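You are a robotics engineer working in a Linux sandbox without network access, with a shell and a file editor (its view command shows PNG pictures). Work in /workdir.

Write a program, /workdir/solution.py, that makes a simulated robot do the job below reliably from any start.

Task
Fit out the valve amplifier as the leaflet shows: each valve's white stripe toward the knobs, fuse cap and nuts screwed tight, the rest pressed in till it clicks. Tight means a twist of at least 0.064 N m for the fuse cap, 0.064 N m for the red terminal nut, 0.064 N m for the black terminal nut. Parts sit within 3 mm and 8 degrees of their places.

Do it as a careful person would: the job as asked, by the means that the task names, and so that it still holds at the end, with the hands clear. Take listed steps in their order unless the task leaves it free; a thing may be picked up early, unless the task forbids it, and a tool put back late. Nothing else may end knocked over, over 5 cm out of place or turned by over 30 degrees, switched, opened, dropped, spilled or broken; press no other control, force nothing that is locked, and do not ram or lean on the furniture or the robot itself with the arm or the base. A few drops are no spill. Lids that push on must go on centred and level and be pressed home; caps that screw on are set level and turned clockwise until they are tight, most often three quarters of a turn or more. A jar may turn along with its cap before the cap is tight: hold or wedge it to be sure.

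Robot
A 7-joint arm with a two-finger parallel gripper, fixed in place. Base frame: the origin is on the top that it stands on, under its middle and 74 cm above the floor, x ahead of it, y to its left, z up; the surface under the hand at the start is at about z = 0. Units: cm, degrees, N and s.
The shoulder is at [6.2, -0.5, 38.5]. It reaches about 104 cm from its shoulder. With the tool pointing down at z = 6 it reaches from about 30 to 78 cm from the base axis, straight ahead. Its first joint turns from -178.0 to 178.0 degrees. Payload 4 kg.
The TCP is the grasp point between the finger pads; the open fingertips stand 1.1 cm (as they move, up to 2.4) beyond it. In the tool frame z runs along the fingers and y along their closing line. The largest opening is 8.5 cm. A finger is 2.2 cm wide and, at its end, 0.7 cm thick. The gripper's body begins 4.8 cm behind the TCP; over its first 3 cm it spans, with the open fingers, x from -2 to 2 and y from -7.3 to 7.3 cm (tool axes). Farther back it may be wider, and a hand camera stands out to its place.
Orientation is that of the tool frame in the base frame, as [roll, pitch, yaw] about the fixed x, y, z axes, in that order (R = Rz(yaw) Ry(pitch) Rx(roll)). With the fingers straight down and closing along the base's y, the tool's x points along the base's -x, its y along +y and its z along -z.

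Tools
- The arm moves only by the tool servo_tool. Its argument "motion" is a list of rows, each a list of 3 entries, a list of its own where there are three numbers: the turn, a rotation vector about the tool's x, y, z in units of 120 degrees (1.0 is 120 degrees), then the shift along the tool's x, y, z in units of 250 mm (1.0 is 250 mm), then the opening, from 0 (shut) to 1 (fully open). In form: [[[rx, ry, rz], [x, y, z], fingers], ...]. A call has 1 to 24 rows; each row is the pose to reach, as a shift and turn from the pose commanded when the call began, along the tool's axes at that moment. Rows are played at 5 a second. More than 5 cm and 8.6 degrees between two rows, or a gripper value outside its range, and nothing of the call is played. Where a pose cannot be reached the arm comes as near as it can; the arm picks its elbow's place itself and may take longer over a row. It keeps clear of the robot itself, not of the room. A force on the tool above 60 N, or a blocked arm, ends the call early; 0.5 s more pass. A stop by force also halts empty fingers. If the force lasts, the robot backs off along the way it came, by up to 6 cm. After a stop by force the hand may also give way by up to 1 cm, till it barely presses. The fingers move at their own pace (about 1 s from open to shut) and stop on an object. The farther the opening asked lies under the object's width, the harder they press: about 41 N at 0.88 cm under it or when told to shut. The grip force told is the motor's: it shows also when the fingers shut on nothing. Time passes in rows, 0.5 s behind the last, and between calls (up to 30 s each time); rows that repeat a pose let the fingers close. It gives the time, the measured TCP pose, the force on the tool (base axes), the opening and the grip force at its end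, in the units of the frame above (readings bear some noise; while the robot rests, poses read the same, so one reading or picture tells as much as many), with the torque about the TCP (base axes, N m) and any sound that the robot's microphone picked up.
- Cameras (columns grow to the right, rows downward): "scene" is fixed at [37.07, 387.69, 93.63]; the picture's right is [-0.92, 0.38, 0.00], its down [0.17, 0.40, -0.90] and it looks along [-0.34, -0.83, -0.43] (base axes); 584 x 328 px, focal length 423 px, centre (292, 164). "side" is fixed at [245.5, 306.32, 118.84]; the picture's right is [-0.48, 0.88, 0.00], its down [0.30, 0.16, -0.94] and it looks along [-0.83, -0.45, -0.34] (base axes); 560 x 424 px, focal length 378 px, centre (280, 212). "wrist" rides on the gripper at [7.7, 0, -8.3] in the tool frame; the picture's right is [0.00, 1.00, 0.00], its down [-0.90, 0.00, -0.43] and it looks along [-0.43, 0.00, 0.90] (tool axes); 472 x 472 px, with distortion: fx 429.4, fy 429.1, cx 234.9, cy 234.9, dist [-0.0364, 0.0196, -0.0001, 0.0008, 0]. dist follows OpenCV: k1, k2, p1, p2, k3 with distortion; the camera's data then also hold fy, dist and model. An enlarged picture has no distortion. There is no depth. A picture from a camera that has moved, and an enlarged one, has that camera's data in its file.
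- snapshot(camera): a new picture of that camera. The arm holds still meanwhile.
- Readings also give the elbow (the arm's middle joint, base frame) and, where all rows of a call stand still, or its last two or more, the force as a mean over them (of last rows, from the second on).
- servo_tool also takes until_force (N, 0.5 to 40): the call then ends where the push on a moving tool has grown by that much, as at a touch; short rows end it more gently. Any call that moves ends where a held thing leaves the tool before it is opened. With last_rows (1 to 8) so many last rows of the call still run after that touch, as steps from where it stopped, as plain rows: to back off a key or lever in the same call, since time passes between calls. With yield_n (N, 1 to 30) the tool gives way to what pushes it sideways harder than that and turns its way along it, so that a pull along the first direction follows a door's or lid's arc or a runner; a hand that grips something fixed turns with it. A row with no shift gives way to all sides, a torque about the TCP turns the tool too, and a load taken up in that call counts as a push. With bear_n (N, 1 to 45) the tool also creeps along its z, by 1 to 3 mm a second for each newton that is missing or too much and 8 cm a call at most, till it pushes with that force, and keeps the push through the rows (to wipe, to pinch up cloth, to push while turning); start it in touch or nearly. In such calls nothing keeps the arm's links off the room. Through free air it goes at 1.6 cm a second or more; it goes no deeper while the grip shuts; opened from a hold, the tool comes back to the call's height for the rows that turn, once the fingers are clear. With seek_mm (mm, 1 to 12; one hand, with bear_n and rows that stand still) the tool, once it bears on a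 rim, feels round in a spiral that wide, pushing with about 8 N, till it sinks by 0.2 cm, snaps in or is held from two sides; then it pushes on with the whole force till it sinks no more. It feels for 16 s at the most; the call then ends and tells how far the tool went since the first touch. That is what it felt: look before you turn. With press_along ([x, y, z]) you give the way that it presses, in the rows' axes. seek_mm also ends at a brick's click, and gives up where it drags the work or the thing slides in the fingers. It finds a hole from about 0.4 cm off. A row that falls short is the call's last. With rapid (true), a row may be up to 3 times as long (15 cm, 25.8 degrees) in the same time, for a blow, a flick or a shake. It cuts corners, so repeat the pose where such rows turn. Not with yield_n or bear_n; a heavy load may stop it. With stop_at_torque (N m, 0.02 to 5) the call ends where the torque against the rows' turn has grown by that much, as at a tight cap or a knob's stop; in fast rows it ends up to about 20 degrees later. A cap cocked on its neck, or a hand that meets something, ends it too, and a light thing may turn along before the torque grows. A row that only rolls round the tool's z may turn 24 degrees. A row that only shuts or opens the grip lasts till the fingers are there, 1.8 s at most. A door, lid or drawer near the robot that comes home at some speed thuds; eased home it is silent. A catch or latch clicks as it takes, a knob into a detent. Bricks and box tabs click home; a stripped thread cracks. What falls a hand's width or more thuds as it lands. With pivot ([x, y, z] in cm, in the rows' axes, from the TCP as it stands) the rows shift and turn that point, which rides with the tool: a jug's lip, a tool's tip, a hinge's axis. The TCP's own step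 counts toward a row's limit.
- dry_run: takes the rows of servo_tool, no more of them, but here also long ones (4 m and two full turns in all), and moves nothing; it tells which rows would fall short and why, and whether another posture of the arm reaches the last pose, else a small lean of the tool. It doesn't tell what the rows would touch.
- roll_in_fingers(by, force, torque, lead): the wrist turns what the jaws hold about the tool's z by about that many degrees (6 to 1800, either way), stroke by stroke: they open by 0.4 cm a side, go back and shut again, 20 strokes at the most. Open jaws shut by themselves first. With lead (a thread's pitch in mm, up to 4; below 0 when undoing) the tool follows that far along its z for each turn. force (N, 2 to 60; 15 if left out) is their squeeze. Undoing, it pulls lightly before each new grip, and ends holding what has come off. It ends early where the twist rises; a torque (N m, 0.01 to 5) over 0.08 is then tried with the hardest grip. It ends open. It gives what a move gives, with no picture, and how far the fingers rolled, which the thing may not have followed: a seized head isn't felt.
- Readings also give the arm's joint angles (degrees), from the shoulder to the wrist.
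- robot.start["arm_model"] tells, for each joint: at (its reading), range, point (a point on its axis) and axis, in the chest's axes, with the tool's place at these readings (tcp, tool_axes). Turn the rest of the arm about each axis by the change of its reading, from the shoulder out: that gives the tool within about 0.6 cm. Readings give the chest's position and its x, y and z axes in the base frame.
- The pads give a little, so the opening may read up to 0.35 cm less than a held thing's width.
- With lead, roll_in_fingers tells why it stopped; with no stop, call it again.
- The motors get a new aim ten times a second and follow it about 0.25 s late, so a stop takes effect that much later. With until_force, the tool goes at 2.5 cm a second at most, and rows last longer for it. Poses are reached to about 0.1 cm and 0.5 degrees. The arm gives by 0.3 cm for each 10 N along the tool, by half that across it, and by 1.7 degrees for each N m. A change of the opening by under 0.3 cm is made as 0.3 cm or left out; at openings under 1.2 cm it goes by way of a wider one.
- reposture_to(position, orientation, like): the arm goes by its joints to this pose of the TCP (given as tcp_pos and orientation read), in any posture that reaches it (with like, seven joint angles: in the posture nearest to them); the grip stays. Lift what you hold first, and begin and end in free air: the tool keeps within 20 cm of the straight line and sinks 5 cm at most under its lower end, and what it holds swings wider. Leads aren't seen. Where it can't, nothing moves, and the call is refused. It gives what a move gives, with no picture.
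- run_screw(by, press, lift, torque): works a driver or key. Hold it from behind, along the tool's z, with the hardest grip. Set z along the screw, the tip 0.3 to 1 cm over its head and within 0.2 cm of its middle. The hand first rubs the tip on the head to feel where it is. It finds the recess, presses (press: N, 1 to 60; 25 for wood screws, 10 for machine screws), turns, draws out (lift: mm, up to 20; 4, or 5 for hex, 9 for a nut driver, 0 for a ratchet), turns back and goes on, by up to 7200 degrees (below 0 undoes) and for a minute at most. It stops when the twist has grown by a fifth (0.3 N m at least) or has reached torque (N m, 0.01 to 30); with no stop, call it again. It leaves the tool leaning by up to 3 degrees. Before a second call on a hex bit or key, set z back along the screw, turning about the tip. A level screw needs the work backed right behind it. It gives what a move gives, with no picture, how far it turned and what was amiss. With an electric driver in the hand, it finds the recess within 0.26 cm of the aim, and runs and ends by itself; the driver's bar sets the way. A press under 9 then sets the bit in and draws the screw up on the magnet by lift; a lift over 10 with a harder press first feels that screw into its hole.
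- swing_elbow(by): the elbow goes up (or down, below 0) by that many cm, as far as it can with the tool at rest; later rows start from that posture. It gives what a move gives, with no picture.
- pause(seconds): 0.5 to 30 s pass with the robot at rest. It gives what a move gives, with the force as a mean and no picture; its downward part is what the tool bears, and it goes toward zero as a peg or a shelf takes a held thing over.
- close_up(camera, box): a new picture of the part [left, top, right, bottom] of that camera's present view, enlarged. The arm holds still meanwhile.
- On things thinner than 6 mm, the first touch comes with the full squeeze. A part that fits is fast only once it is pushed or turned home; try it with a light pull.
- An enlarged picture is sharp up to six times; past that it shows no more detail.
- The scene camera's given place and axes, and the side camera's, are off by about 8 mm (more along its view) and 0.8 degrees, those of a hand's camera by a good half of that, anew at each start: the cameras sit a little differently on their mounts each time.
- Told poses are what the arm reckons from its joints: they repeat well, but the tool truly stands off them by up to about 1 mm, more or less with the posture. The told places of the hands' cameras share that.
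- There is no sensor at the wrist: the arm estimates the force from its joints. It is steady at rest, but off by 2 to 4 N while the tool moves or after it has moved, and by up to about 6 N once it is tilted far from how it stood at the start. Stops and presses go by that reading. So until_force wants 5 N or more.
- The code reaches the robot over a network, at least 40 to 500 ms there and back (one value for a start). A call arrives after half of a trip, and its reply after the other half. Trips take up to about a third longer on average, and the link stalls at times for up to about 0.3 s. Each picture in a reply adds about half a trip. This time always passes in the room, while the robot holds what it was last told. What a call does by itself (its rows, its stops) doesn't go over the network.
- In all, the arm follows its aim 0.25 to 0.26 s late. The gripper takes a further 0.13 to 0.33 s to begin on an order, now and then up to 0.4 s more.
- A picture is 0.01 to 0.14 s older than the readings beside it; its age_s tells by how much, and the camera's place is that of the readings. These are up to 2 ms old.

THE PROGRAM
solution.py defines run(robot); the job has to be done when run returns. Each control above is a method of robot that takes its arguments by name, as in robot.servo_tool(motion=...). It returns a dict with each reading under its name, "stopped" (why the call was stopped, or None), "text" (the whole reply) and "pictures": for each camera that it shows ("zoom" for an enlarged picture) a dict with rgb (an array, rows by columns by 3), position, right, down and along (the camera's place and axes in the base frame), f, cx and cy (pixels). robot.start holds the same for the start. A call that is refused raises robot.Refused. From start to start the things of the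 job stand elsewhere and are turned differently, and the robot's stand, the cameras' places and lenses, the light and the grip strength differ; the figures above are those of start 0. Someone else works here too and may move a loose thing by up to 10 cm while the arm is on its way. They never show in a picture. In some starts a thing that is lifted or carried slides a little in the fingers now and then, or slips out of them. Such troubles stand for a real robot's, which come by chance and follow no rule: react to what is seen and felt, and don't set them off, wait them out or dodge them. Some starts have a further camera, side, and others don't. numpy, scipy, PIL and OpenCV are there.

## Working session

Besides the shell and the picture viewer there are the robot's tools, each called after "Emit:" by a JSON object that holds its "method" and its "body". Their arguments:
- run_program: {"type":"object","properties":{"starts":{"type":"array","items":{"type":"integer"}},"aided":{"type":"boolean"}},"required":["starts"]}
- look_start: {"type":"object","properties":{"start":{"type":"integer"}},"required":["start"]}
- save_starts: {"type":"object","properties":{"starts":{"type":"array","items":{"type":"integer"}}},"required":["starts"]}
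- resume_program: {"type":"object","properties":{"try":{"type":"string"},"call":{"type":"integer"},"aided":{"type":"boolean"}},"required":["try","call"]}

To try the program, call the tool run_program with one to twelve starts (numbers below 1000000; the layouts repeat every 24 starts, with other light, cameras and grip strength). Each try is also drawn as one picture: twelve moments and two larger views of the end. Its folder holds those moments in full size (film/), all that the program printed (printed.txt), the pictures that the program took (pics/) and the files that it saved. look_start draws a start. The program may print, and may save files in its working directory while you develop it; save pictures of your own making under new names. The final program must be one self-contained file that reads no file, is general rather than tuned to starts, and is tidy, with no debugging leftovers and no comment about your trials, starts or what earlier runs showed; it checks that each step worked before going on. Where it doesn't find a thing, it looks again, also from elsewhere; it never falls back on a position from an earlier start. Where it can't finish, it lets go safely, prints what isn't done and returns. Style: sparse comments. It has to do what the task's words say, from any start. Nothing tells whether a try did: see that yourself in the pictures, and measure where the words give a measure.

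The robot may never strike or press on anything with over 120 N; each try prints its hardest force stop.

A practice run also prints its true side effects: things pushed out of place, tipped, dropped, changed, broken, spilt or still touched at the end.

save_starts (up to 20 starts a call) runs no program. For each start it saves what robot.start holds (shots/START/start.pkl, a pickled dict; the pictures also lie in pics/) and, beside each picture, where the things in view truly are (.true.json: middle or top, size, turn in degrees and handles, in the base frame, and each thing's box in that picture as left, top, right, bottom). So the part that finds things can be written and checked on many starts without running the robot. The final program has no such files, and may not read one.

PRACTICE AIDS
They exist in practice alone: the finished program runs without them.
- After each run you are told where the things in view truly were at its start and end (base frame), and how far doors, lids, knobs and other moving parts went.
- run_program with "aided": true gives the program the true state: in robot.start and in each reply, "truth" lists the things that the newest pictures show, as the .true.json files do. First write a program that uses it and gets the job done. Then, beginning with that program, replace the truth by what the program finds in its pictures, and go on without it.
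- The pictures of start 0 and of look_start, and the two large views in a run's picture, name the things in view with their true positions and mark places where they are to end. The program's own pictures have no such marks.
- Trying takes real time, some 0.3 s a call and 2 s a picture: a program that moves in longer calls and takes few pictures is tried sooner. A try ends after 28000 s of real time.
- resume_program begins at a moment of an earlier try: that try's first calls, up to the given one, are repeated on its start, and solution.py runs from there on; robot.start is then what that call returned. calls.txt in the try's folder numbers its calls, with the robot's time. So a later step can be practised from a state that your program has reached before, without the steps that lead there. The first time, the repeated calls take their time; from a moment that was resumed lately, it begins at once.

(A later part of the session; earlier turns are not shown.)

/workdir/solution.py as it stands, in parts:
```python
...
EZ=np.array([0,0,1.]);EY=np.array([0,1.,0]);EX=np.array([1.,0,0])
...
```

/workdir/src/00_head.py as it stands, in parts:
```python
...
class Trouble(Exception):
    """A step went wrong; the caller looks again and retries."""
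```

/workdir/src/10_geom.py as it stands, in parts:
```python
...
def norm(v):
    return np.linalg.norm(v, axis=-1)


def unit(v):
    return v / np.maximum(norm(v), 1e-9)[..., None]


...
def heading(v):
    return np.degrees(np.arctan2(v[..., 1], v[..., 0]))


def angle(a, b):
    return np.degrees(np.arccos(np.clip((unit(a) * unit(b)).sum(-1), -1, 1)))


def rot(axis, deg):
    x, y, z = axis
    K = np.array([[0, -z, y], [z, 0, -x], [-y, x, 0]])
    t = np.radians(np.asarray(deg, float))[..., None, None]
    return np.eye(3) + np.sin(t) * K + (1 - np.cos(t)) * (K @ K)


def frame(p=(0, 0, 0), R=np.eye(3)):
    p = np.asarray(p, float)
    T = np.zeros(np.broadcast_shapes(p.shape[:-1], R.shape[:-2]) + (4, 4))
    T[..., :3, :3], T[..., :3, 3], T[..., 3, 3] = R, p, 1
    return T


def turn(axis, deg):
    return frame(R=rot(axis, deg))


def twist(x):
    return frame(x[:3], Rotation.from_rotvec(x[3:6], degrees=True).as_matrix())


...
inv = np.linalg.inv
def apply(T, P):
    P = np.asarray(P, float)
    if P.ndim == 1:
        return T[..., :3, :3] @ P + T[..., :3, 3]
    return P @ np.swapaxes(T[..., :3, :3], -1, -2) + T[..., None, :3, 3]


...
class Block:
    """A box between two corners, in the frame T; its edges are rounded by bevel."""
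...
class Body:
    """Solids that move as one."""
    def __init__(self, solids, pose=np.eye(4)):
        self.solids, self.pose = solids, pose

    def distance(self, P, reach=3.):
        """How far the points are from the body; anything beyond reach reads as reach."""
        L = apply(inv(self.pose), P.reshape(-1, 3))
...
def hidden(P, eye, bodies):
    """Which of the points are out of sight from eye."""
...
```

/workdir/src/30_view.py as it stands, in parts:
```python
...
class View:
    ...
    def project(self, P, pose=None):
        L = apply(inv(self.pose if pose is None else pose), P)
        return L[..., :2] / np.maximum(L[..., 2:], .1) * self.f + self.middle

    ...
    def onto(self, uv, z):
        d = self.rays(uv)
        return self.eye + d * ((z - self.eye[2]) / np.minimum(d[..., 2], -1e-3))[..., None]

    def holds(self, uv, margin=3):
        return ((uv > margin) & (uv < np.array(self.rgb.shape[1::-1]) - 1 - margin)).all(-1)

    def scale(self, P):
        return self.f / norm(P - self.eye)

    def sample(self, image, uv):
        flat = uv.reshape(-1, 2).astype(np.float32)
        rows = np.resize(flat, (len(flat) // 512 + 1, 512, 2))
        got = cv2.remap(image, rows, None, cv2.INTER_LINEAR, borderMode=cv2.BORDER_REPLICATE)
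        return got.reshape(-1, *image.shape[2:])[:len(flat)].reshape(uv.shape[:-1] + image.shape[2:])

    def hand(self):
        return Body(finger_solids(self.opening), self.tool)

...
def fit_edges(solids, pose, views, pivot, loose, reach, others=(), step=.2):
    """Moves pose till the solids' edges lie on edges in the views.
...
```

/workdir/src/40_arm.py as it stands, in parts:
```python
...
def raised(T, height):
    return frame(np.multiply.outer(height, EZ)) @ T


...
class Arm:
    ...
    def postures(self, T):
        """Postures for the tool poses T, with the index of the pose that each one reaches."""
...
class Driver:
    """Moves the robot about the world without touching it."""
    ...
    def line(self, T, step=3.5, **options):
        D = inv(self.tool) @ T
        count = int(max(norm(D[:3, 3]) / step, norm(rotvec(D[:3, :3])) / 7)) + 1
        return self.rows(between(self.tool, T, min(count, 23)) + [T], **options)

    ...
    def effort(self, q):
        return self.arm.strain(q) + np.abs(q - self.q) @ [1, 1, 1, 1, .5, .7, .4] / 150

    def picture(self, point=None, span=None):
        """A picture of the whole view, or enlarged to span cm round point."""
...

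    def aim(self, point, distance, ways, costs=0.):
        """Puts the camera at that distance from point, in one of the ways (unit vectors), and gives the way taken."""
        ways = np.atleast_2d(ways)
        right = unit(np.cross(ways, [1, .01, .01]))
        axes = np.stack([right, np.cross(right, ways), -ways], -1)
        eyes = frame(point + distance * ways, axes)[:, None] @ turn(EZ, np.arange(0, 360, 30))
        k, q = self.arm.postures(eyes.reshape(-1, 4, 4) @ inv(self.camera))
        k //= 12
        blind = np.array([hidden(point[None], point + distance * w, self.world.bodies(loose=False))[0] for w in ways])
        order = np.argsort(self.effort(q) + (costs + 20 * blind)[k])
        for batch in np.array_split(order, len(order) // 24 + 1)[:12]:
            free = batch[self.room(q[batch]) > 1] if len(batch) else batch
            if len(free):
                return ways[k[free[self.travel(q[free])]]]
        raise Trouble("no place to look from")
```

```bash
cd /workdir && python3 - <<'E'
s=open('src/40_arm.py').read()
s=s.replace('''    def aim(self, point, distance, ways, costs=0.):
        """Puts the camera at that distance from point, in one of the ways (unit vectors), and gives the way taken."""
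        ways = np.atleast_2d(ways)
        right = unit(np.cross(ways, [1, .01, .01]))
        axes = np.stack([right, np.cross(right, ways), -ways], -1)
        eyes = frame(point + distance * ways, axes)[:, None] @ turn(EZ, np.arange(0, 360, 30))
        k, q = self.arm.postures(eyes.reshape(-1, 4, 4) @ inv(self.camera))
        k //= 12
        blind = np.array([hidden(point[None], point + distance * w, self.world.bodies(loose=False))[0] for w in ways])
        order = np.argsort(self.effort(q) + (costs + 20 * blind)[k])
''','''    def aim(self, point, distance, ways, costs=0., rolled=False):
        """Puts the camera at that distance from point, in one of the ways (unit vectors), and gives the way taken."""
        right = unit(np.cross(ways, [1, .01, .01]))
        axes = np.stack([right, np.cross(right, ways), -ways], -1)
        eyes = frame(point + distance * ways, axes)[:, None] @ turn(EZ, np.arange(0, 360, 30))
        tools = eyes.reshape(-1, 4, 4) @ inv(self.camera)
        k, q = self.arm.postures(tools)
        cost = self.effort(q) + 3 * rolled * (angle(tools[k, :3, 1], self.tool[:3, 1]) < 70)
        k //= 12
        blind = np.array([hidden(point[None], point + distance * w, self.world.bodies(loose=False))[0] for w in ways])
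        order = np.argsort(cost + (costs + 20 * blind)[k])
''')
open('src/40_arm.py','w').write(s)
E
cat > src/50_world.py <<'E'
# ---------------------------------------------------------------- the bench

class World:
    """What is known to stand on the bench."""

    def __init__(self):
        self.amp = self.leaflet = self.holder = None
        self.walls = Body([Block((14, -100, 0), (100, 100, 24))])
        self.clutter, self.parts = [], []

    def bodies(self, loose=True):
        fixed = [b for b in (STAND, self.walls, self.amp, self.leaflet, self.holder) if b]
        return fixed + [p for p in self.parts if loose or p.seat] + self.clutter * loose

    def distance(self, P, reach, skip=None):
        d = np.minimum(P[..., 2], reach)
        low, high = P.reshape(-1, 3).min(0), P.reshape(-1, 3).max(0)
        for body in self.bodies():
            middle = apply(body.pose, body.centre)
            if body is not skip and norm(np.clip(middle, low, high) - middle) < body.size + reach:
                d = np.minimum(d, body.distance(P, reach))
        return d

    def room(self, P, margins, skip=None):
        return (self.distance(P, np.max(margins) + 2, skip) - margins).min(-1)

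    def at(self, x, y, z=0.):
        return apply(self.amp.pose, (x, y, z))


def slanted(slant, headings):
    """Unit vectors that lean from straight up toward the headings."""
    return np.atleast_2d(rot(EZ, headings) @ rot(EY, slant) @ EZ)


def from_above(slant=15):
    ways = np.vstack([EZ, slanted(slant, np.arange(0, 360, 60)), slanted(2 * slant, np.arange(0, 360, 45))])
    return ways, angle(ways, EZ) / 12


def lattice(xs, ys, z=0.):
    return np.stack(np.broadcast_arrays(*np.meshgrid(xs, ys), z), -1).astype(float)


def spot_amplifier(view):
    """The likeliest poses of the amplifier, by the pattern of light and dark on its top."""
    P = lattice(np.arange(-19, 19.1, .5), np.arange(-12, 12.1, .5), DECK - .1)
    pattern = np.full(P.shape[:2], .4, np.float32)
    for solid, shade in zip(CHASSIS, [.65] + [.3] * 2 + [.85] * 5 + [.45] * 2 + [.15]):
        pattern[solid.distance(P + .15 * EZ * (solid is not CHASSIS[0])) < 0] = shade
    pattern = cv2.GaussianBlur(pattern, (0, 0), 1)
    P = lattice(np.arange(-50, 50, .5), np.arange(-50, 50, .5), 6.5)
    blue, middle, found = cv2.GaussianBlur(view.rgb[..., 2], (0, 0), 2), view.onto(view.middle, 0), []
    for yaw in range(0, 360, 3):
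        T = frame(middle, rot(EZ, yaw))
        uv = view.project(apply(T, P))
        flat = np.where(view.holds(uv), view.sample(blue, uv), np.median(blue))
        match = cv2.matchTemplate(flat + np.float32(np.indices(flat.shape).sum(0) % 2 * 6), pattern, cv2.TM_CCOEFF_NORMED)
        _, best, _, (x, y) = cv2.minMaxLoc(match)
        found.append((best, T @ frame(P[y + 24, x + 38] * [1, 1, 0])))
    return [T for _, T in sorted(found, key=lambda f: -f[0])[:4]]


def socket_marks(view, amp, reach):
    """The middles of the free sockets, in the amplifier's frame and as their holes show in the picture."""
    marks = []
    for holes in HOLES.reshape(-1, 4, 3):
        P = apply(amp, holes)
        uv, px = view.project(P), view.scale(P[0])
        if view.holds(uv, (reach + .5) * px).all() and not hidden(P, view.eye, [view.hand()]).any():
            grey = np.log(view.rgb.mean(-1) + 10)
            dark = cv2.GaussianBlur(grey, (0, 0), .4 * px) - cv2.GaussianBlur(grey, (0, 0), .13 * px)
            shift = np.zeros(2)
            for span in (reach * px, .1 * px):
                shifts = shift + lattice(*[np.linspace(-span, span, 31)] * 2)[..., :2].reshape(-1, 2)
                depth = view.sample(dark, uv + shifts[:, None])
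                best = (depth.mean(1) + depth.min(1)).argmax() if span > .1 * px else depth.mean(1).argmax()
                shift = shifts[best]
            if depth[best].min() > .08:
                marks.append((holes.mean(0), view.project(P.mean(0)) + shift))
    return marks


def find_amplifier(drive):
    for x, y in ((33, 3), (45, 22), (40, -15), (55, 0), (22, 32)):
        drive.aim(np.array([x, y, 6.]), 55, *from_above())
        view = drive.picture()
        for pose in spot_amplifier(view):
            pose, share = fit_edges(CHASSIS, pose, [view], pose, [2, 2, .01, .01, .01, 4], 1.2, step=.4)
            if share > .4 and len(socket_marks(view, pose, .4)) >= 2:
                return pose
    raise Trouble("the amplifier isn't in sight")


def calibrate(drive):
    """Finds how the camera sits on its mount, and the amplifier's exact pose, from several views of the sockets."""
    amp, shots = drive.world.amp, []
    for x, distance, slant, way in ((0, 30, 0, 0), (-7, 19, 25, 180), (-5, 21, 25, 250), (-3, 18, 5, 0),
                                    (0, 22, 20, 70), (6, 20, 8, 180), (-3, 28, 30, 200)):
        ways = slanted(slant, way + heading(amp.pose[:3, 0]) + np.array([0, 30, -30, 60, -60]))
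        try:
            drive.aim(drive.world.at(x, -.4, 7), distance, ways, np.arange(5) * .2, rolled=True)
        except Trouble:
            continue
        view = drive.picture()
        if marks := socket_marks(view, amp.pose, .9):
            shots.append((view, *map(np.array, zip(*marks))))
    if len(shots) < 3:
        raise Trouble("the sockets aren't in sight")

    def posed(x):
        return amp.pose @ twist([*x[6:9], 0, 0, x[9]])

    def misses(x):
        out = [x[:6] / [.4, .4, .4, .6, .6, .6], [(posed(x)[2, 3]) / .05], x[10:] / .04]
        for (view, P, uv), sag in zip(shots, x[10:].reshape(-1, 3)):
            W = apply(posed(x), P) + sag
            out.append((view.project(W, view.told @ twist(x[:6])) - uv).ravel() / view.scale(W[0]) / .012)
        return np.hstack(out)

    x = least_squares(misses, np.zeros(10 + 3 * len(shots)), loss="soft_l1", f_scale=2).x
    drive.mount[:], amp.pose = x[:6], posed(x)
    return [view for view, _, _ in shots]


def survey(drive):
    """Pictures of the whole bench."""
    views = []
    for x, y, z in ((4, 12, 42), (28, 22, 40), (32, 4, 36), (31, -17, 36), (12, -9, 36), (-8, -18, 38), (-27, -23, 40),
                    (-46, -16, 40), (-27, -2, 38), (-49, 4, 38), (-45, 23, 40), (-26, 23, 40), (-12, 13, 32)):
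        try:
            drive.aim(drive.world.at(x, y), z, *from_above())
            views.append(drive.picture())
        except Trouble:
            pass
    return views
E
python3 - <<'E'
s=open('/workdir/src/10_geom.py').read()
s=s.replace('''        self.solids, self.pose = solids, pose
''','''        self.solids, self.pose = solids, pose
        self.centre = np.mean([s.centre for s in solids] or [EZ], 0)
        self.size = max([norm(s.centre - self.centre) + s.size for s in solids], default=0)
''')
open('/workdir/src/10_geom.py','w').write(s)
E
cat > dev/collect.py <<'E'
def run(robot):
    import pickle
    world=World(); drive=Driver(robot,world); shots=[]; T={}
    cu=robot.close_up
    class R:
        Refused=robot.Refused; start=robot.start
        def __getattr__(s,n): return getattr(robot,n)
        def close_up(s,**k):
            r=cu(**k); shots.append((r['pictures']['zoom'],drive.tool,drive.opening,drive.q))
            for t in r.get('truth') or []: T[(t['name'],tuple(t['centre']))]=t
            return r
    drive.robot=R()
    try:
        drive.line(raised(drive.tool,max(0,40-drive.tool[2,3])))
        amp=find_amplifier(drive); n0=len(shots)
        world.amp=Body(CHASSIS,amp); world.leaflet=Body(LEAFLET,amp@frame((0,27.35,0)))
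        world.walls=Body([Block((43,-150,0),(60,150,200)),Block((-150,38,0),(150,60,200))],amp)
        world.clutter=[Body([Block((-70,-45,0),(45,40,10))],amp)]
        calibrate(drive); n1=len(shots); survey(drive)
        print(n0,n1,len(shots),world.amp.pose[:3,3].round(2),heading(world.amp.pose[:3,0]).round(2),drive.mount.round(2))
    finally:
        pickle.dump(dict(shots=shots,truth=list(T.values()),mount=drive.mount,amp=world.amp and world.amp.pose,start={k:v for k,v in robot.start.items()}),open('data.pkl','wb'))
E
cat > dev/build.sh <<'E'
#!/bin/bash
# usage: dev/build.sh [extra files]
cd /workdir; cat src/*.py "$@" > /tmp/all.py
python3 - "$@" <<'P'
import glob,sys
parts=[open(f).read().strip('\n') for f in sorted(glob.glob('/workdir/src/*.py'))+sys.argv[1:]]
open('/workdir/solution.py','w').write('\n\n\n'.join(parts)+'\n')
P
python3 -m py_compile solution.py; rm -rf __pycache__
E
chmod +x dev/build.sh; dev/build.sh dev/collect.py; wc -l solution.py
```

```text
770 solution.py
```

Emit:
{"method": "run_program", "body": {"starts": [4,0], "aided": true}}

```text
start 4: the program ran to its end; ended at 85 s after 44 calls; force stops 0; side effects: none; picture: runs/018_start4/film.png
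truly, at the start (base frame, cm): fuse middle [34.4, 37.2, 1.6], turned -90.0 degrees; transformer cover middle [52.7, -12.8, 2.9], turned -3.0 degrees; transformer cover middle [41.5, -10.2, 2.9], turned -31.0 degrees; black terminal nut middle [44.4, 0.6, 0.9], turned -60.0 degrees; small valve middle [53.0, 40.4, 1.4], turned 28.0 degrees; valve shield middle [24.8, 38.4, 2.1], turned -180.0 degrees; valve shield middle [16.2, 14.5, 2.1], turned -86.0 degrees; medium valve middle [8.6, 38.4, 1.8], turned 2.0 degrees; large valve middle [29.3, 50.0, 2.0], turned -177.0 degrees; large valve middle [52.3, 59.2, 2.0], turned -119.0 degrees; leaflet middle [58.4, 14.0, 13.3], turned -90.0 degrees; amplifier chassis middle [31.0, 14.0, 5.3], turned -90.0 degrees
truly, at the end (base frame, cm): fuse middle [34.4, 37.2, 1.6], turned -90.0 degrees; transformer cover middle [52.7, -12.8, 2.9], turned -3.0 degrees; small valve middle [53.0, 40.4, 1.4], turned 28.0 degrees; valve shield middle [24.8, 38.4, 2.1], turned -180.0 degrees; valve shield middle [16.2, 14.5, 2.1], turned -86.0 degrees; medium valve middle [8.6, 38.4, 1.8], turned 2.0 degrees; large valve middle [29.3, 50.0, 2.0], turned -177.0 degrees; large valve middle [52.3, 59.2, 2.0], turned -119.0 degrees; leaflet middle [58.4, 14.0, 13.3], turned -90.0 degrees; amplifier chassis middle [31.0, 14.0, 5.3], turned -90.0 degrees; valve holder middle [38.0, 44.0, 0.8], turned -90.0 degrees; tailpiece middle [49.7, 64.9, 0.6], turned -72.0 degrees
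1 8 21 [ 3.095e+01  1.400e+01 -2.000e-02] -90.19 [ 0.12 -0.25  0.08  0.04  0.35 -0.17]

start 0: the program ran to its end; ended at 101 s after 45 calls; force stops 0; side effects: none; picture: runs/018_start0/film.png
truly, at the start (base frame, cm): fuse middle [47.1, 5.5, 1.6], turned -135.0 degrees; transformer cover middle [15.4, -35.3, 2.9], turned -49.0 degrees; small valve middle [62.5, 18.8, 1.4], turned -2.0 degrees; small valve middle [73.5, 5.9, 1.4], turned -126.0 degrees; valve shield middle [19.7, 8.4, 2.1], turned 17.0 degrees; valve shield middle [35.9, 18.4, 2.1], turned 38.0 degrees; medium valve middle [49.9, -6.9, 1.8], turned -84.0 degrees; large valve middle [65.5, 12.7, 5.9], turned 139.0 degrees; large valve middle [51.8, 19.7, 2.0], turned -84.0 degrees; valve holder middle [54.5, 7.8, 0.8], turned -135.0 degrees; leaflet middle [47.6, -27.8, 13.3], turned -135.0 degrees; thumb wheel middle [68.9, 13.8, 0.4], turned -135.0 degrees; amplifier chassis middle [28.3, -8.5, 5.3], turned -135.0 degrees; tailpiece middle [70.9, 19.9, 0.6], turned -135.0 degrees
truly, at the end (base frame, cm): fuse middle [47.1, 5.5, 1.6], turned -135.0 degrees; transformer cover middle [15.4, -35.3, 2.9], turned -49.0 degrees; small valve middle [73.5, 5.9, 1.4], turned -126.0 degrees; valve shield middle [19.7, 8.4, 2.1], turned 17.0 degrees; valve shield middle [35.9, 18.4, 2.1], turned 38.0 degrees; medium valve middle [49.9, -6.9, 1.8], turned -84.0 degrees; large valve middle [65.5, 12.7, 5.9], turned 139.0 degrees; large valve middle [51.8, 19.7, 2.0], turned -84.0 degrees; leaflet middle [47.6, -27.8, 13.3], turned -135.0 degrees; valve holder middle [54.5, 7.8, 0.8], turned -135.0 degrees; amplifier chassis middle [28.3, -8.5, 5.3], turned -135.0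 degrees
1 8 21 [28.35 -8.38  0.  ] -135.01 [-0.37 -0.17  0.13  0.3  -0.42  0.04]
```

Emit:
{"method": "run_program", "body": {"starts": [1,2,3,5,6,7,8,9,10], "aided": true}}

```text
start 1: the program ran to its end; ended at 83 s after 44 calls; force stops 0; side effects: none; picture: runs/019_start1/film.png
truly, at the start (base frame, cm): transformer cover middle [53.0, -15.5, 2.9], turned -14.0 degrees; transformer cover middle [43.2, -19.8, 2.9], turned -57.0 degrees; capacitor middle [45.4, -0.3, 1.8], turned -89.0 degrees; small valve middle [35.9, 60.5, 1.4], turned 78.0 degrees; valve shield middle [55.3, 50.8, 2.1], turned -116.0 degrees; valve shield middle [1.6, 29.9, 2.1], turned 121.0 degrees; medium valve middle [26.9, 57.0, 2.0], turned -87.0 degrees; large valve middle [21.1, 48.4, 2.0], turned -132.0 degrees; large valve middle [29.5, 48.1, 2.0], turned -1.0 degrees; leaflet middle [58.4, 19.0, 13.3], turned -90.0 degrees; amplifier chassis middle [31.0, 19.0, 5.3], turned -90.0 degrees
truly, at the end (base frame, cm): fuse middle [34.4, 42.2, 1.6], turned -90.0 degrees; transformer cover middle [53.0, -15.5, 2.9], turned -14.0 degrees; transformer cover middle [43.2, -19.8, 2.9], turned -57.0 degrees; small valve middle [35.9, 60.5, 1.4], turned 78.0 degrees; valve shield middle [55.3, 50.8, 2.1], turned -116.0 degrees; valve shield middle [1.6, 29.9, 2.1], turned 121.0 degrees; medium valve middle [26.9, 57.0, 2.0], turned -87.0 degrees; large valve middle [21.1, 48.4, 2.0], turned -132.0 degrees; large valve middle [29.5, 48.1, 2.0], turned -1.0 degrees; leaflet middle [58.4, 19.0, 13.3], turned -90.0 degrees; valve holder middle [38.0, 49.0, 0.8], turned -90.0 degrees; amplifier chassis middle [31.0, 19.0, 5.3], turned -90.0 degrees
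1 8 21 [ 3.097e+01  1.903e+01 -3.000e-02] -90.06 [-0.5  -0.31 -0.22  0.15  0.42  0.54]

start 2: the program ran to its end; ended at 82 s after 44 calls; force stops 0; side effects: none; picture: runs/019_start2/film.png
truly, at the start (base frame, cm): transformer cover middle [29.1, -50.4, 2.9], turned -35.0 degrees; lamp lens middle [43.4, 20.8, 0.8], turned 35.0 degrees; small valve middle [32.2, 31.2, 1.4], turned -112.0 degrees; valve shield middle [72.0, -9.1, 2.1], turned -82.0 degrees; valve shield middle [31.2, 16.2, 2.1], turned -145.0 degrees; medium valve middle [50.3, 15.9, 1.8], turned 106.0 degrees; large valve middle [70.8, 6.8, 2.1], turned -162.0 degrees; large valve middle [55.7, -3.1, 6.3], turned -135.0 degrees; orange knob middle [59.0, 23.6, 0.8], turned -135.0 degrees; black knob middle [61.2, 33.6, 0.8], turned -135.0 degrees; black knob middle [63.1, 27.7, 0.8], turned -135.0 degrees; switch tip middle [63.2, 19.4, 0.9], turned -135.0 degrees; orange knob middle [67.2, 31.8, 0.8], turned -135.0 degrees; cap nut middle [67.3, 23.5, 0.8], turned -135.0 degrees
truly, at the end (base frame, cm): transformer cover middle [29.1, -50.4, 2.9], turned -35.0 degrees; fuse cap middle [42.3, -20.1, 1.2], turned 110.0 degrees; small knob middle [48.7, -14.5, 0.9], turned 30.0 degrees; valve shield middle [72.0, -9.1, 2.1], turned -82.0 degrees; valve shield middle [31.2, 16.2, 2.1], turned -145.0 degrees; medium valve middle [50.3, 15.9, 1.8], turned 106.0 degrees; large valve middle [70.8, 6.8, 2.1], turned -162.0 degrees; large valve middle [55.7, -3.1, 6.3], turned -135.0 degrees; leaflet middle [51.2, -31.4, 13.3], turned -135.0 degrees; valve holder middle [58.0, 4.2, 0.8], turned -135.0 degrees; amplifier chassis middle [31.8, -12.0, 5.3], turned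 -135.0 degrees; tailpiece middle [74.4, 16.4, 0.6], turned -135.0 degrees
1 8 21 [ 3.226e+01 -1.232e+01  3.000e-02] -135.11 [ 0.05 -0.3  -0.05  0.49  0.06  0.46]

start 3: the program ran to its end; ended at 121 s after 44 calls; force stops 0; side effects: none; picture: runs/019_start3/film.png
truly, at the start (base frame, cm): transformer cover middle [18.4, -33.7, 2.9], turned 142.0 degrees; transformer cover middle [23.5, -56.9, 2.9], turned -143.0 degrees; capacitor middle [-2.0, -25.6, 1.8], turned -76.0 degrees; capacitor middle [10.3, -26.0, 1.8], turned -144.0 degrees; black terminal nut middle [27.9, -28.6, 0.9], turned 33.0 degrees; lamp lens middle [39.0, -18.0, 0.8], turned 161.0 degrees; large knob middle [7.8, -36.9, 0.9], turned -76.0 degrees; small valve middle [59.2, -1.9, 1.4], turned 178.0 degrees; small valve middle [44.1, -13.2, 1.4], turned -31.0 degrees; valve shield middle [21.6, 14.5, 2.1], turned 44.0 degrees; valve shield middle [42.1, 20.9, 2.1], turned -162.0 degrees; medium valve middle [53.1, 19.6, 1.8], turned -75.0 degrees; large valve middle [70.5, -5.8, 2.0], turned -163.0 degrees; large valve middle [36.4, 29.8, 2.0], turned 98.0 degrees; leaflet middle [47.6, -27.8, 13.3], turned -135.0 degrees; amplifier chassis middle [28.3, -8.5, 5.3], turned -135.0 degrees
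truly, at the end (base frame, cm): transformer cover middle [18.4, -33.7, 2.9], turned 142.0 degrees; transformer cover middle [23.5, -56.9, 2.9], turned -143.0 degrees; capacitor middle [-2.0, -25.6, 1.8], turned -76.0 degrees; capacitor middle [10.3, -26.0, 1.8], turned -144.0 degrees; lamp lens middle [39.0, -18.0, 0.8], turned 161.0 degrees; large knob middle [7.8, -36.9, 0.9], turned -76.0 degrees; small valve middle [59.2, -1.9, 1.4], turned 178.0 degrees; small valve middle [44.1, -13.2, 1.4], turned -31.0 degrees; valve shield middle [21.6, 14.5, 2.1], turned 44.0 degrees; valve shield middle [42.1, 20.9, 2.1], turned -162.0 degrees; medium valve middle [53.1, 19.6, 1.8], turned -75.0 degrees; large valve middle [70.5, -5.8, 2.0], turned -163.0 degrees; large valve middle [36.4, 29.8, 2.0], turned 98.0 degrees; leaflet middle [47.6, -27.8, 13.3], turned -135.0 degrees; valve holder middle [54.4, 7.8, 0.8], turned -135.0 degrees; amplifier chassis middle [28.3, -8.5, 5.3], turned -135.0 degrees
1 8 21 [ 2.831e+01 -8.500e+00  1.000e-02] -135.18 [-0.27  0.34 -1.54  0.01  0.48 -0.12]

start 5: the program ran to its end; ended at 83 s after 44 calls; force stops 0; side effects: none; picture: runs/019_start5/film.png
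truly, at the start (base frame, cm): lamp lens middle [48.8, 38.1, 0.8], turned -103.0 degrees; small valve middle [57.2, 42.1, 1.4], turned -133.0 degrees; valve shield middle [11.4, 27.5, 2.1], turned -157.0 degrees; valve shield middle [25.3, 40.6, 2.1], turned 173.0 degrees; medium valve middle [4.6, 53.7, 1.8], turned 8.0 degrees; large valve middle [46.6, 44.6, 2.0], turned 5.0 degrees; large valve middle [41.6, 37.2, 6.3], turned -90.0 degrees; leaflet middle [58.4, 14.0, 13.3], turned -90.0 degrees; amplifier chassis middle [31.0, 14.0, 5.3], turned -90.0 degrees; valve holder middle [38.0, 44.0, 0.8], turned -90.0 degrees
truly, at the end (base frame, cm): fuse middle [34.4, 37.2, 1.6], turned -90.0 degrees; lamp lens middle [48.8, 38.1, 0.8], turned -103.0 degrees; small valve middle [57.2, 42.1, 1.4], turned -133.0 degrees; valve shield middle [11.4, 27.5, 2.1], turned -157.0 degrees; valve shield middle [25.3, 40.6, 2.1], turned 173.0 degrees; medium valve middle [4.6, 53.7, 1.8], turned 8.0 degrees; large valve middle [46.6, 44.6, 2.0], turned 5.0 degrees; large valve middle [41.6, 37.2, 6.3], turned -90.0 degrees; leaflet middle [58.4, 14.0, 13.3], turned -90.0 degrees; valve holder middle [38.0, 44.0, 0.8], turned -90.0 degrees; amplifier chassis middle [31.0, 14.0, 5.3], turned -90.0 degrees
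1 8 21 [ 3.097e+01  1.400e+01 -3.000e-02] -90.16 [ 0.14 -0.06 -0.1  -0.1  -0.17  0.18]

start 6: the program ran to its end; ended at 94 s after 43 calls; force stops 0; side effects: none; picture: runs/019_start6/film.png
truly, at the start (base frame, cm): fuse middle [50.6, 2.0, 1.6], turned -135.0 degrees; transformer cover middle [25.2, -48.2, 2.9], turned -126.0 degrees; lamp lens middle [66.1, -1.9, 0.8], turned -171.0 degrees; small valve middle [52.4, -9.5, 1.4], turned 117.0 degrees; small valve middle [70.5, -11.7, 1.4], turned -122.0 degrees; valve shield middle [47.6, 15.9, 2.1], turned -68.0 degrees; valve shield middle [41.3, 29.9, 2.1], turned 73.0 degrees; medium valve middle [75.9, 6.5, 1.8], turned 166.0 degrees; large valve middle [66.2, 13.0, 2.0], turned -141.0 degrees; large valve middle [32.9, 16.5, 2.0], turned 40.0 degrees; leaflet middle [51.2, -31.4, 13.3], turned -135.0 degrees; valve holder middle [58.0, 4.2, 0.8], turned -135.0 degrees; amplifier chassis middle [31.8, -12.0, 5.3], turned -135.0 degrees; thumb wheel middle [72.5, 10.2, 0.4], turned -135.0 degrees; thumb wheel middle [68.3, 14.5, 0.4], turned -135.0 degrees
truly, at the end (base frame, cm): transformer cover middle [25.2, -48.2, 2.9], turned -126.0 degrees; small valve middle [52.4, -9.5, 1.4], turned 117.0 degrees; small valve middle [70.5, -11.7, 1.4], turned -122.0 degrees; valve shield middle [47.6, 15.9, 2.1], turned -68.0 degrees; valve shield middle [41.3, 29.9, 2.1], turned 73.0 degrees; medium valve middle [75.9, 6.5, 1.8], turned 166.0 degrees; large valve middle [66.2, 13.0, 2.0], turned -141.0 degrees; large valve middle [32.9, 16.5, 2.0], turned 40.0 degrees; leaflet middle [51.2, -31.4, 13.3], turned -135.0 degrees; valve holder middle [58.0, 4.2, 0.8], turned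 -135.0 degrees; amplifier chassis middle [31.8, -12.0, 5.3], turned -135.0 degrees; tailpiece middle [74.4, 16.4, 0.6], turned -135.0 degrees
1 8 21 [ 3.172e+01 -1.204e+01 -3.000e-02] -135.15 [-0.35  0.4  -0.52 -0.11  0.2   0.13]

start 7: the program ran to its end; ended at 91 s after 44 calls; force stops 0; side effects: none; picture: runs/019_start7/film.png
truly, at the start (base frame, cm): fuse middle [49.7, 2.3, 1.6], turned -134.0 degrees; transformer cover middle [12.4, -45.6, 2.9], turned -33.0 degrees; small valve middle [50.9, -11.1, 1.4], turned 144.0 degrees; small valve middle [74.4, -11.3, 1.4], turned -153.0 degrees; valve shield middle [48.9, 22.9, 2.1], turned 52.0 degrees; valve shield middle [25.8, 13.7, 2.1], turned -163.0 degrees; medium valve middle [66.3, 12.9, 1.8], turned -150.0 degrees; large valve middle [64.3, -4.2, 2.0], turned 138.0 degrees; valve holder middle [57.0, 4.8, 0.8], turned -134.0 degrees; switch tip middle [63.2, 19.4, 0.9], turned -135.0 degrees; orange knob middle [59.0, 23.6, 0.8], turned -135.0 degrees; thumb wheel middle [68.3, 14.5, 0.4], turned -135.0 degrees; thumb wheel middle [72.5, 10.2, 0.4], turned -135.0 degrees; cap nut middle [67.3, 23.5, 0.8], turned -135.0 degrees; black knob middle [63.1, 27.7, 0.8], turned -135.0 degrees; tailpiece middle [74.4, 16.4, 0.6], turned -135.0 degrees
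truly, at the end (base frame, cm): transformer cover middle [12.4, -45.6, 2.9], turned -33.0 degrees; small valve middle [50.9, -11.1, 1.4], turned 144.0 degrees; valve shield middle [48.9, 22.9, 2.1], turned 52.0 degrees; valve shield middle [25.8, 13.7, 2.1], turned -163.0 degrees; medium valve middle [66.3, 12.9, 1.8], turned -150.0 degrees; large valve middle [64.3, -4.2, 2.0], turned 138.0 degrees; leaflet middle [51.2, -31.4, 13.3], turned -135.0 degrees; valve holder middle [57.0, 4.8, 0.8], turned -134.0 degrees; amplifier chassis middle [31.8, -12.0, 5.3], turned -135.0 degrees
1 8 21 [ 3.181e+01 -1.196e+01 -2.000e-02] -135.1 [ 0.07  0.08 -0.39  0.19  0.57  0.34]

start 8: the program ran to its end; ended at 124 s after 43 calls; force stops 0; side effects: none; picture: runs/019_start8/film.png
truly, at the start (base frame, cm): fuse middle [34.4, 37.2, 1.6], turned -90.0 degrees; transformer cover middle [42.5, -10.5, 2.9], turned -90.0 degrees; transformer cover middle [40.0, -24.5, 2.9], turned 58.0 degrees; capacitor middle [54.3, -18.5, 1.8], turned 153.0 degrees; lamp lens middle [23.8, 51.2, 0.8], turned -110.0 degrees; large knob middle [18.8, -12.7, 0.9], turned 24.0 degrees; small valve middle [47.8, 45.9, 1.4], turned 165.0 degrees; small valve middle [54.5, 42.5, 1.4], turned -99.0 degrees; valve shield middle [24.0, 43.8, 2.1], turned -10.0 degrees; valve shield middle [12.6, 24.3, 2.1], turned -87.0 degrees; medium valve middle [11.0, 37.2, 1.8], turned -115.0 degrees; large valve middle [43.1, 61.6, 2.1], turned -80.0 degrees; large valve middle [44.7, 29.4, 2.0], turned -3.0 degrees; orange knob middle [25.0, 58.4, 0.8], turned -90.0 degrees; black knob middle [19.5, 67.0, 0.8], turned -90.0 degrees; black knob middle [25.0, 64.2, 0.8], turned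 -90.0 degrees
truly, at the end (base frame, cm): fuse middle [34.4, 37.2, 1.6], turned -90.0 degrees; transformer cover middle [42.5, -10.5, 2.9], turned -90.0 degrees; transformer cover middle [40.0, -24.5, 2.9], turned 58.0 degrees; capacitor middle [54.3, -18.5, 1.8], turned 153.0 degrees; large knob middle [18.8, -12.7, 0.9], turned 24.0 degrees; small valve middle [47.8, 45.9, 1.4], turned 165.0 degrees; small valve middle [54.5, 42.5, 1.4], turned -99.0 degrees; valve shield middle [24.0, 43.8, 2.1], turned -10.0 degrees; valve shield middle [12.6, 24.3, 2.1], turned -87.0 degrees; medium valve middle [11.0, 37.2, 1.8], turned -115.0 degrees; large valve middle [43.1, 61.6, 2.1], turned -80.0 degrees; large valve middle [44.7, 29.4, 2.0], turned -3.0 degrees; leaflet middle [58.4, 14.0, 13.3], turned -90.0 degrees; amplifier chassis middle [31.0, 14.0, 5.3], turned -90.0 degrees; valve holder middle [38.0, 44.0, 0.8], turned -90.0 degrees
1 8 21 [ 3.099e+01  1.402e+01 -1.000e-02] -90.0 [ 0.19  0.65  0.53  0.52 -0.24  0.31]

start 9: the program ran to its end; ended at 91 s after 44 calls; force stops 0; side effects: none; picture: runs/019_start9/film.png
truly, at the start (base frame, cm): fuse middle [50.6, 2.0, 1.6], turned -135.0 degrees; transformer cover middle [10.6, -45.2, 2.9], turned -134.0 degrees; lamp lens middle [46.9, 19.0, 0.8], turned -167.0 degrees; small valve middle [47.7, 7.9, 1.4], turned 124.0 degrees; small valve middle [61.7, 17.9, 1.4], turned 62.0 degrees; valve shield middle [72.5, -4.5, 2.1], turned 149.0 degrees; valve shield middle [39.4, 12.8, 2.1], turned -64.0 degrees; medium valve middle [70.4, 9.0, 1.8], turned 14.0 degrees; large valve middle [31.1, 24.6, 2.0], turned 49.0 degrees; large valve middle [19.9, 11.2, 2.0], turned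 -26.0 degrees; valve holder middle [58.0, 4.2, 0.8], turned -135.0 degrees; thumb wheel middle [68.1, 14.6, 0.4], turned -136.0 degrees; switch tip middle [63.3, 19.5, 0.9], turned -134.0 degrees; thumb wheel middle [72.5, 10.2, 0.4], turned -135.0 degrees; amplifier chassis middle [31.8, -12.0, 5.3], turned -135.0 degrees; orange knob middle [59.0, 23.6, 0.8], turned -135.0 degrees
truly, at the end (base frame, cm): transformer cover middle [10.6, -45.2, 2.9], turned -134.0 degrees; small valve middle [47.7, 7.9, 1.4], turned 124.0 degrees; valve shield middle [72.5, -4.5, 2.1], turned 149.0 degrees; valve shield middle [39.4, 12.8, 2.1], turned -64.0 degrees; medium valve middle [70.4, 9.0, 1.8], turned 14.0 degrees; large valve middle [31.1, 24.6, 2.0], turned 49.0 degrees; large valve middle [19.9, 11.2, 2.0], turned -26.0 degrees; leaflet middle [51.2, -31.4, 13.3], turned -135.0 degrees; valve holder middle [58.0, 4.2, 0.8], turned -135.0 degrees; amplifier chassis middle [31.8, -12.0, 5.3], turned -135.0 degrees; tailpiece middle [74.4, 16.4, 0.6], turned -135.0 degrees
1 8 21 [ 3.183e+01 -1.197e+01 -3.000e-02] -134.98 [ 0.22 -0.01 -0.92  0.2   0.17  0.08]

start 10: the program ran to its end; ended at 84 s after 45 calls; force stops 0; side effects: none; picture: runs/019_start10/film.png
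truly, at the start (base frame, cm): transformer cover middle [38.3, -3.1, 2.9], turned 12.0 degrees; transformer cover middle [51.8, -10.1, 2.9], turned 162.0 degrees; capacitor middle [36.6, -11.8, 1.8], turned -149.0 degrees; red terminal nut middle [44.0, -11.4, 0.9], turned -87.0 degrees; valve shield middle [13.1, 44.0, 2.1], turned -114.0 degrees; valve shield middle [47.5, 49.9, 2.1], turned 40.0 degrees; medium valve middle [49.6, 60.4, 1.8], turned 79.0 degrees; large valve middle [6.2, 61.3, 2.0], turned 144.0 degrees; large valve middle [39.7, 33.6, 2.0], turned -3.0 degrees; leaflet middle [53.4, 19.0, 13.3], turned -90.0 degrees; amplifier chassis middle [26.0, 19.0, 5.3], turned -90.0 degrees
truly, at the end (base frame, cm): fuse middle [29.4, 42.2, 1.6], turned -90.0 degrees; transformer cover middle [51.8, -10.1, 2.9], turned 162.0 degrees; small valve middle [23.0, 41.9, 1.4], turned -29.0 degrees; valve shield middle [13.1, 44.0, 2.1], turned -114.0 degrees; valve shield middle [47.5, 49.9, 2.1], turned 40.0 degrees; medium valve middle [49.6, 60.4, 1.8], turned 79.0 degrees; large valve middle [6.2, 61.3, 2.0], turned 144.0 degrees; large valve middle [39.7, 33.6, 2.0], turned -3.0 degrees; leaflet middle [53.4, 19.0, 13.3], turned -90.0 degrees; valve holder middle [33.0, 49.0, 0.8], turned -90.0 degrees; amplifier chassis middle [26.0, 19.0, 5.3], turned -90.0 degrees; tailpiece middle [36.0, 69.2, 0.6], turned -90.0 degrees
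1 8 21 [26.05 19.05 -0.03] -89.81 [-0.16 -0.08  0.62  0.15 -0.03 -0.27]
```

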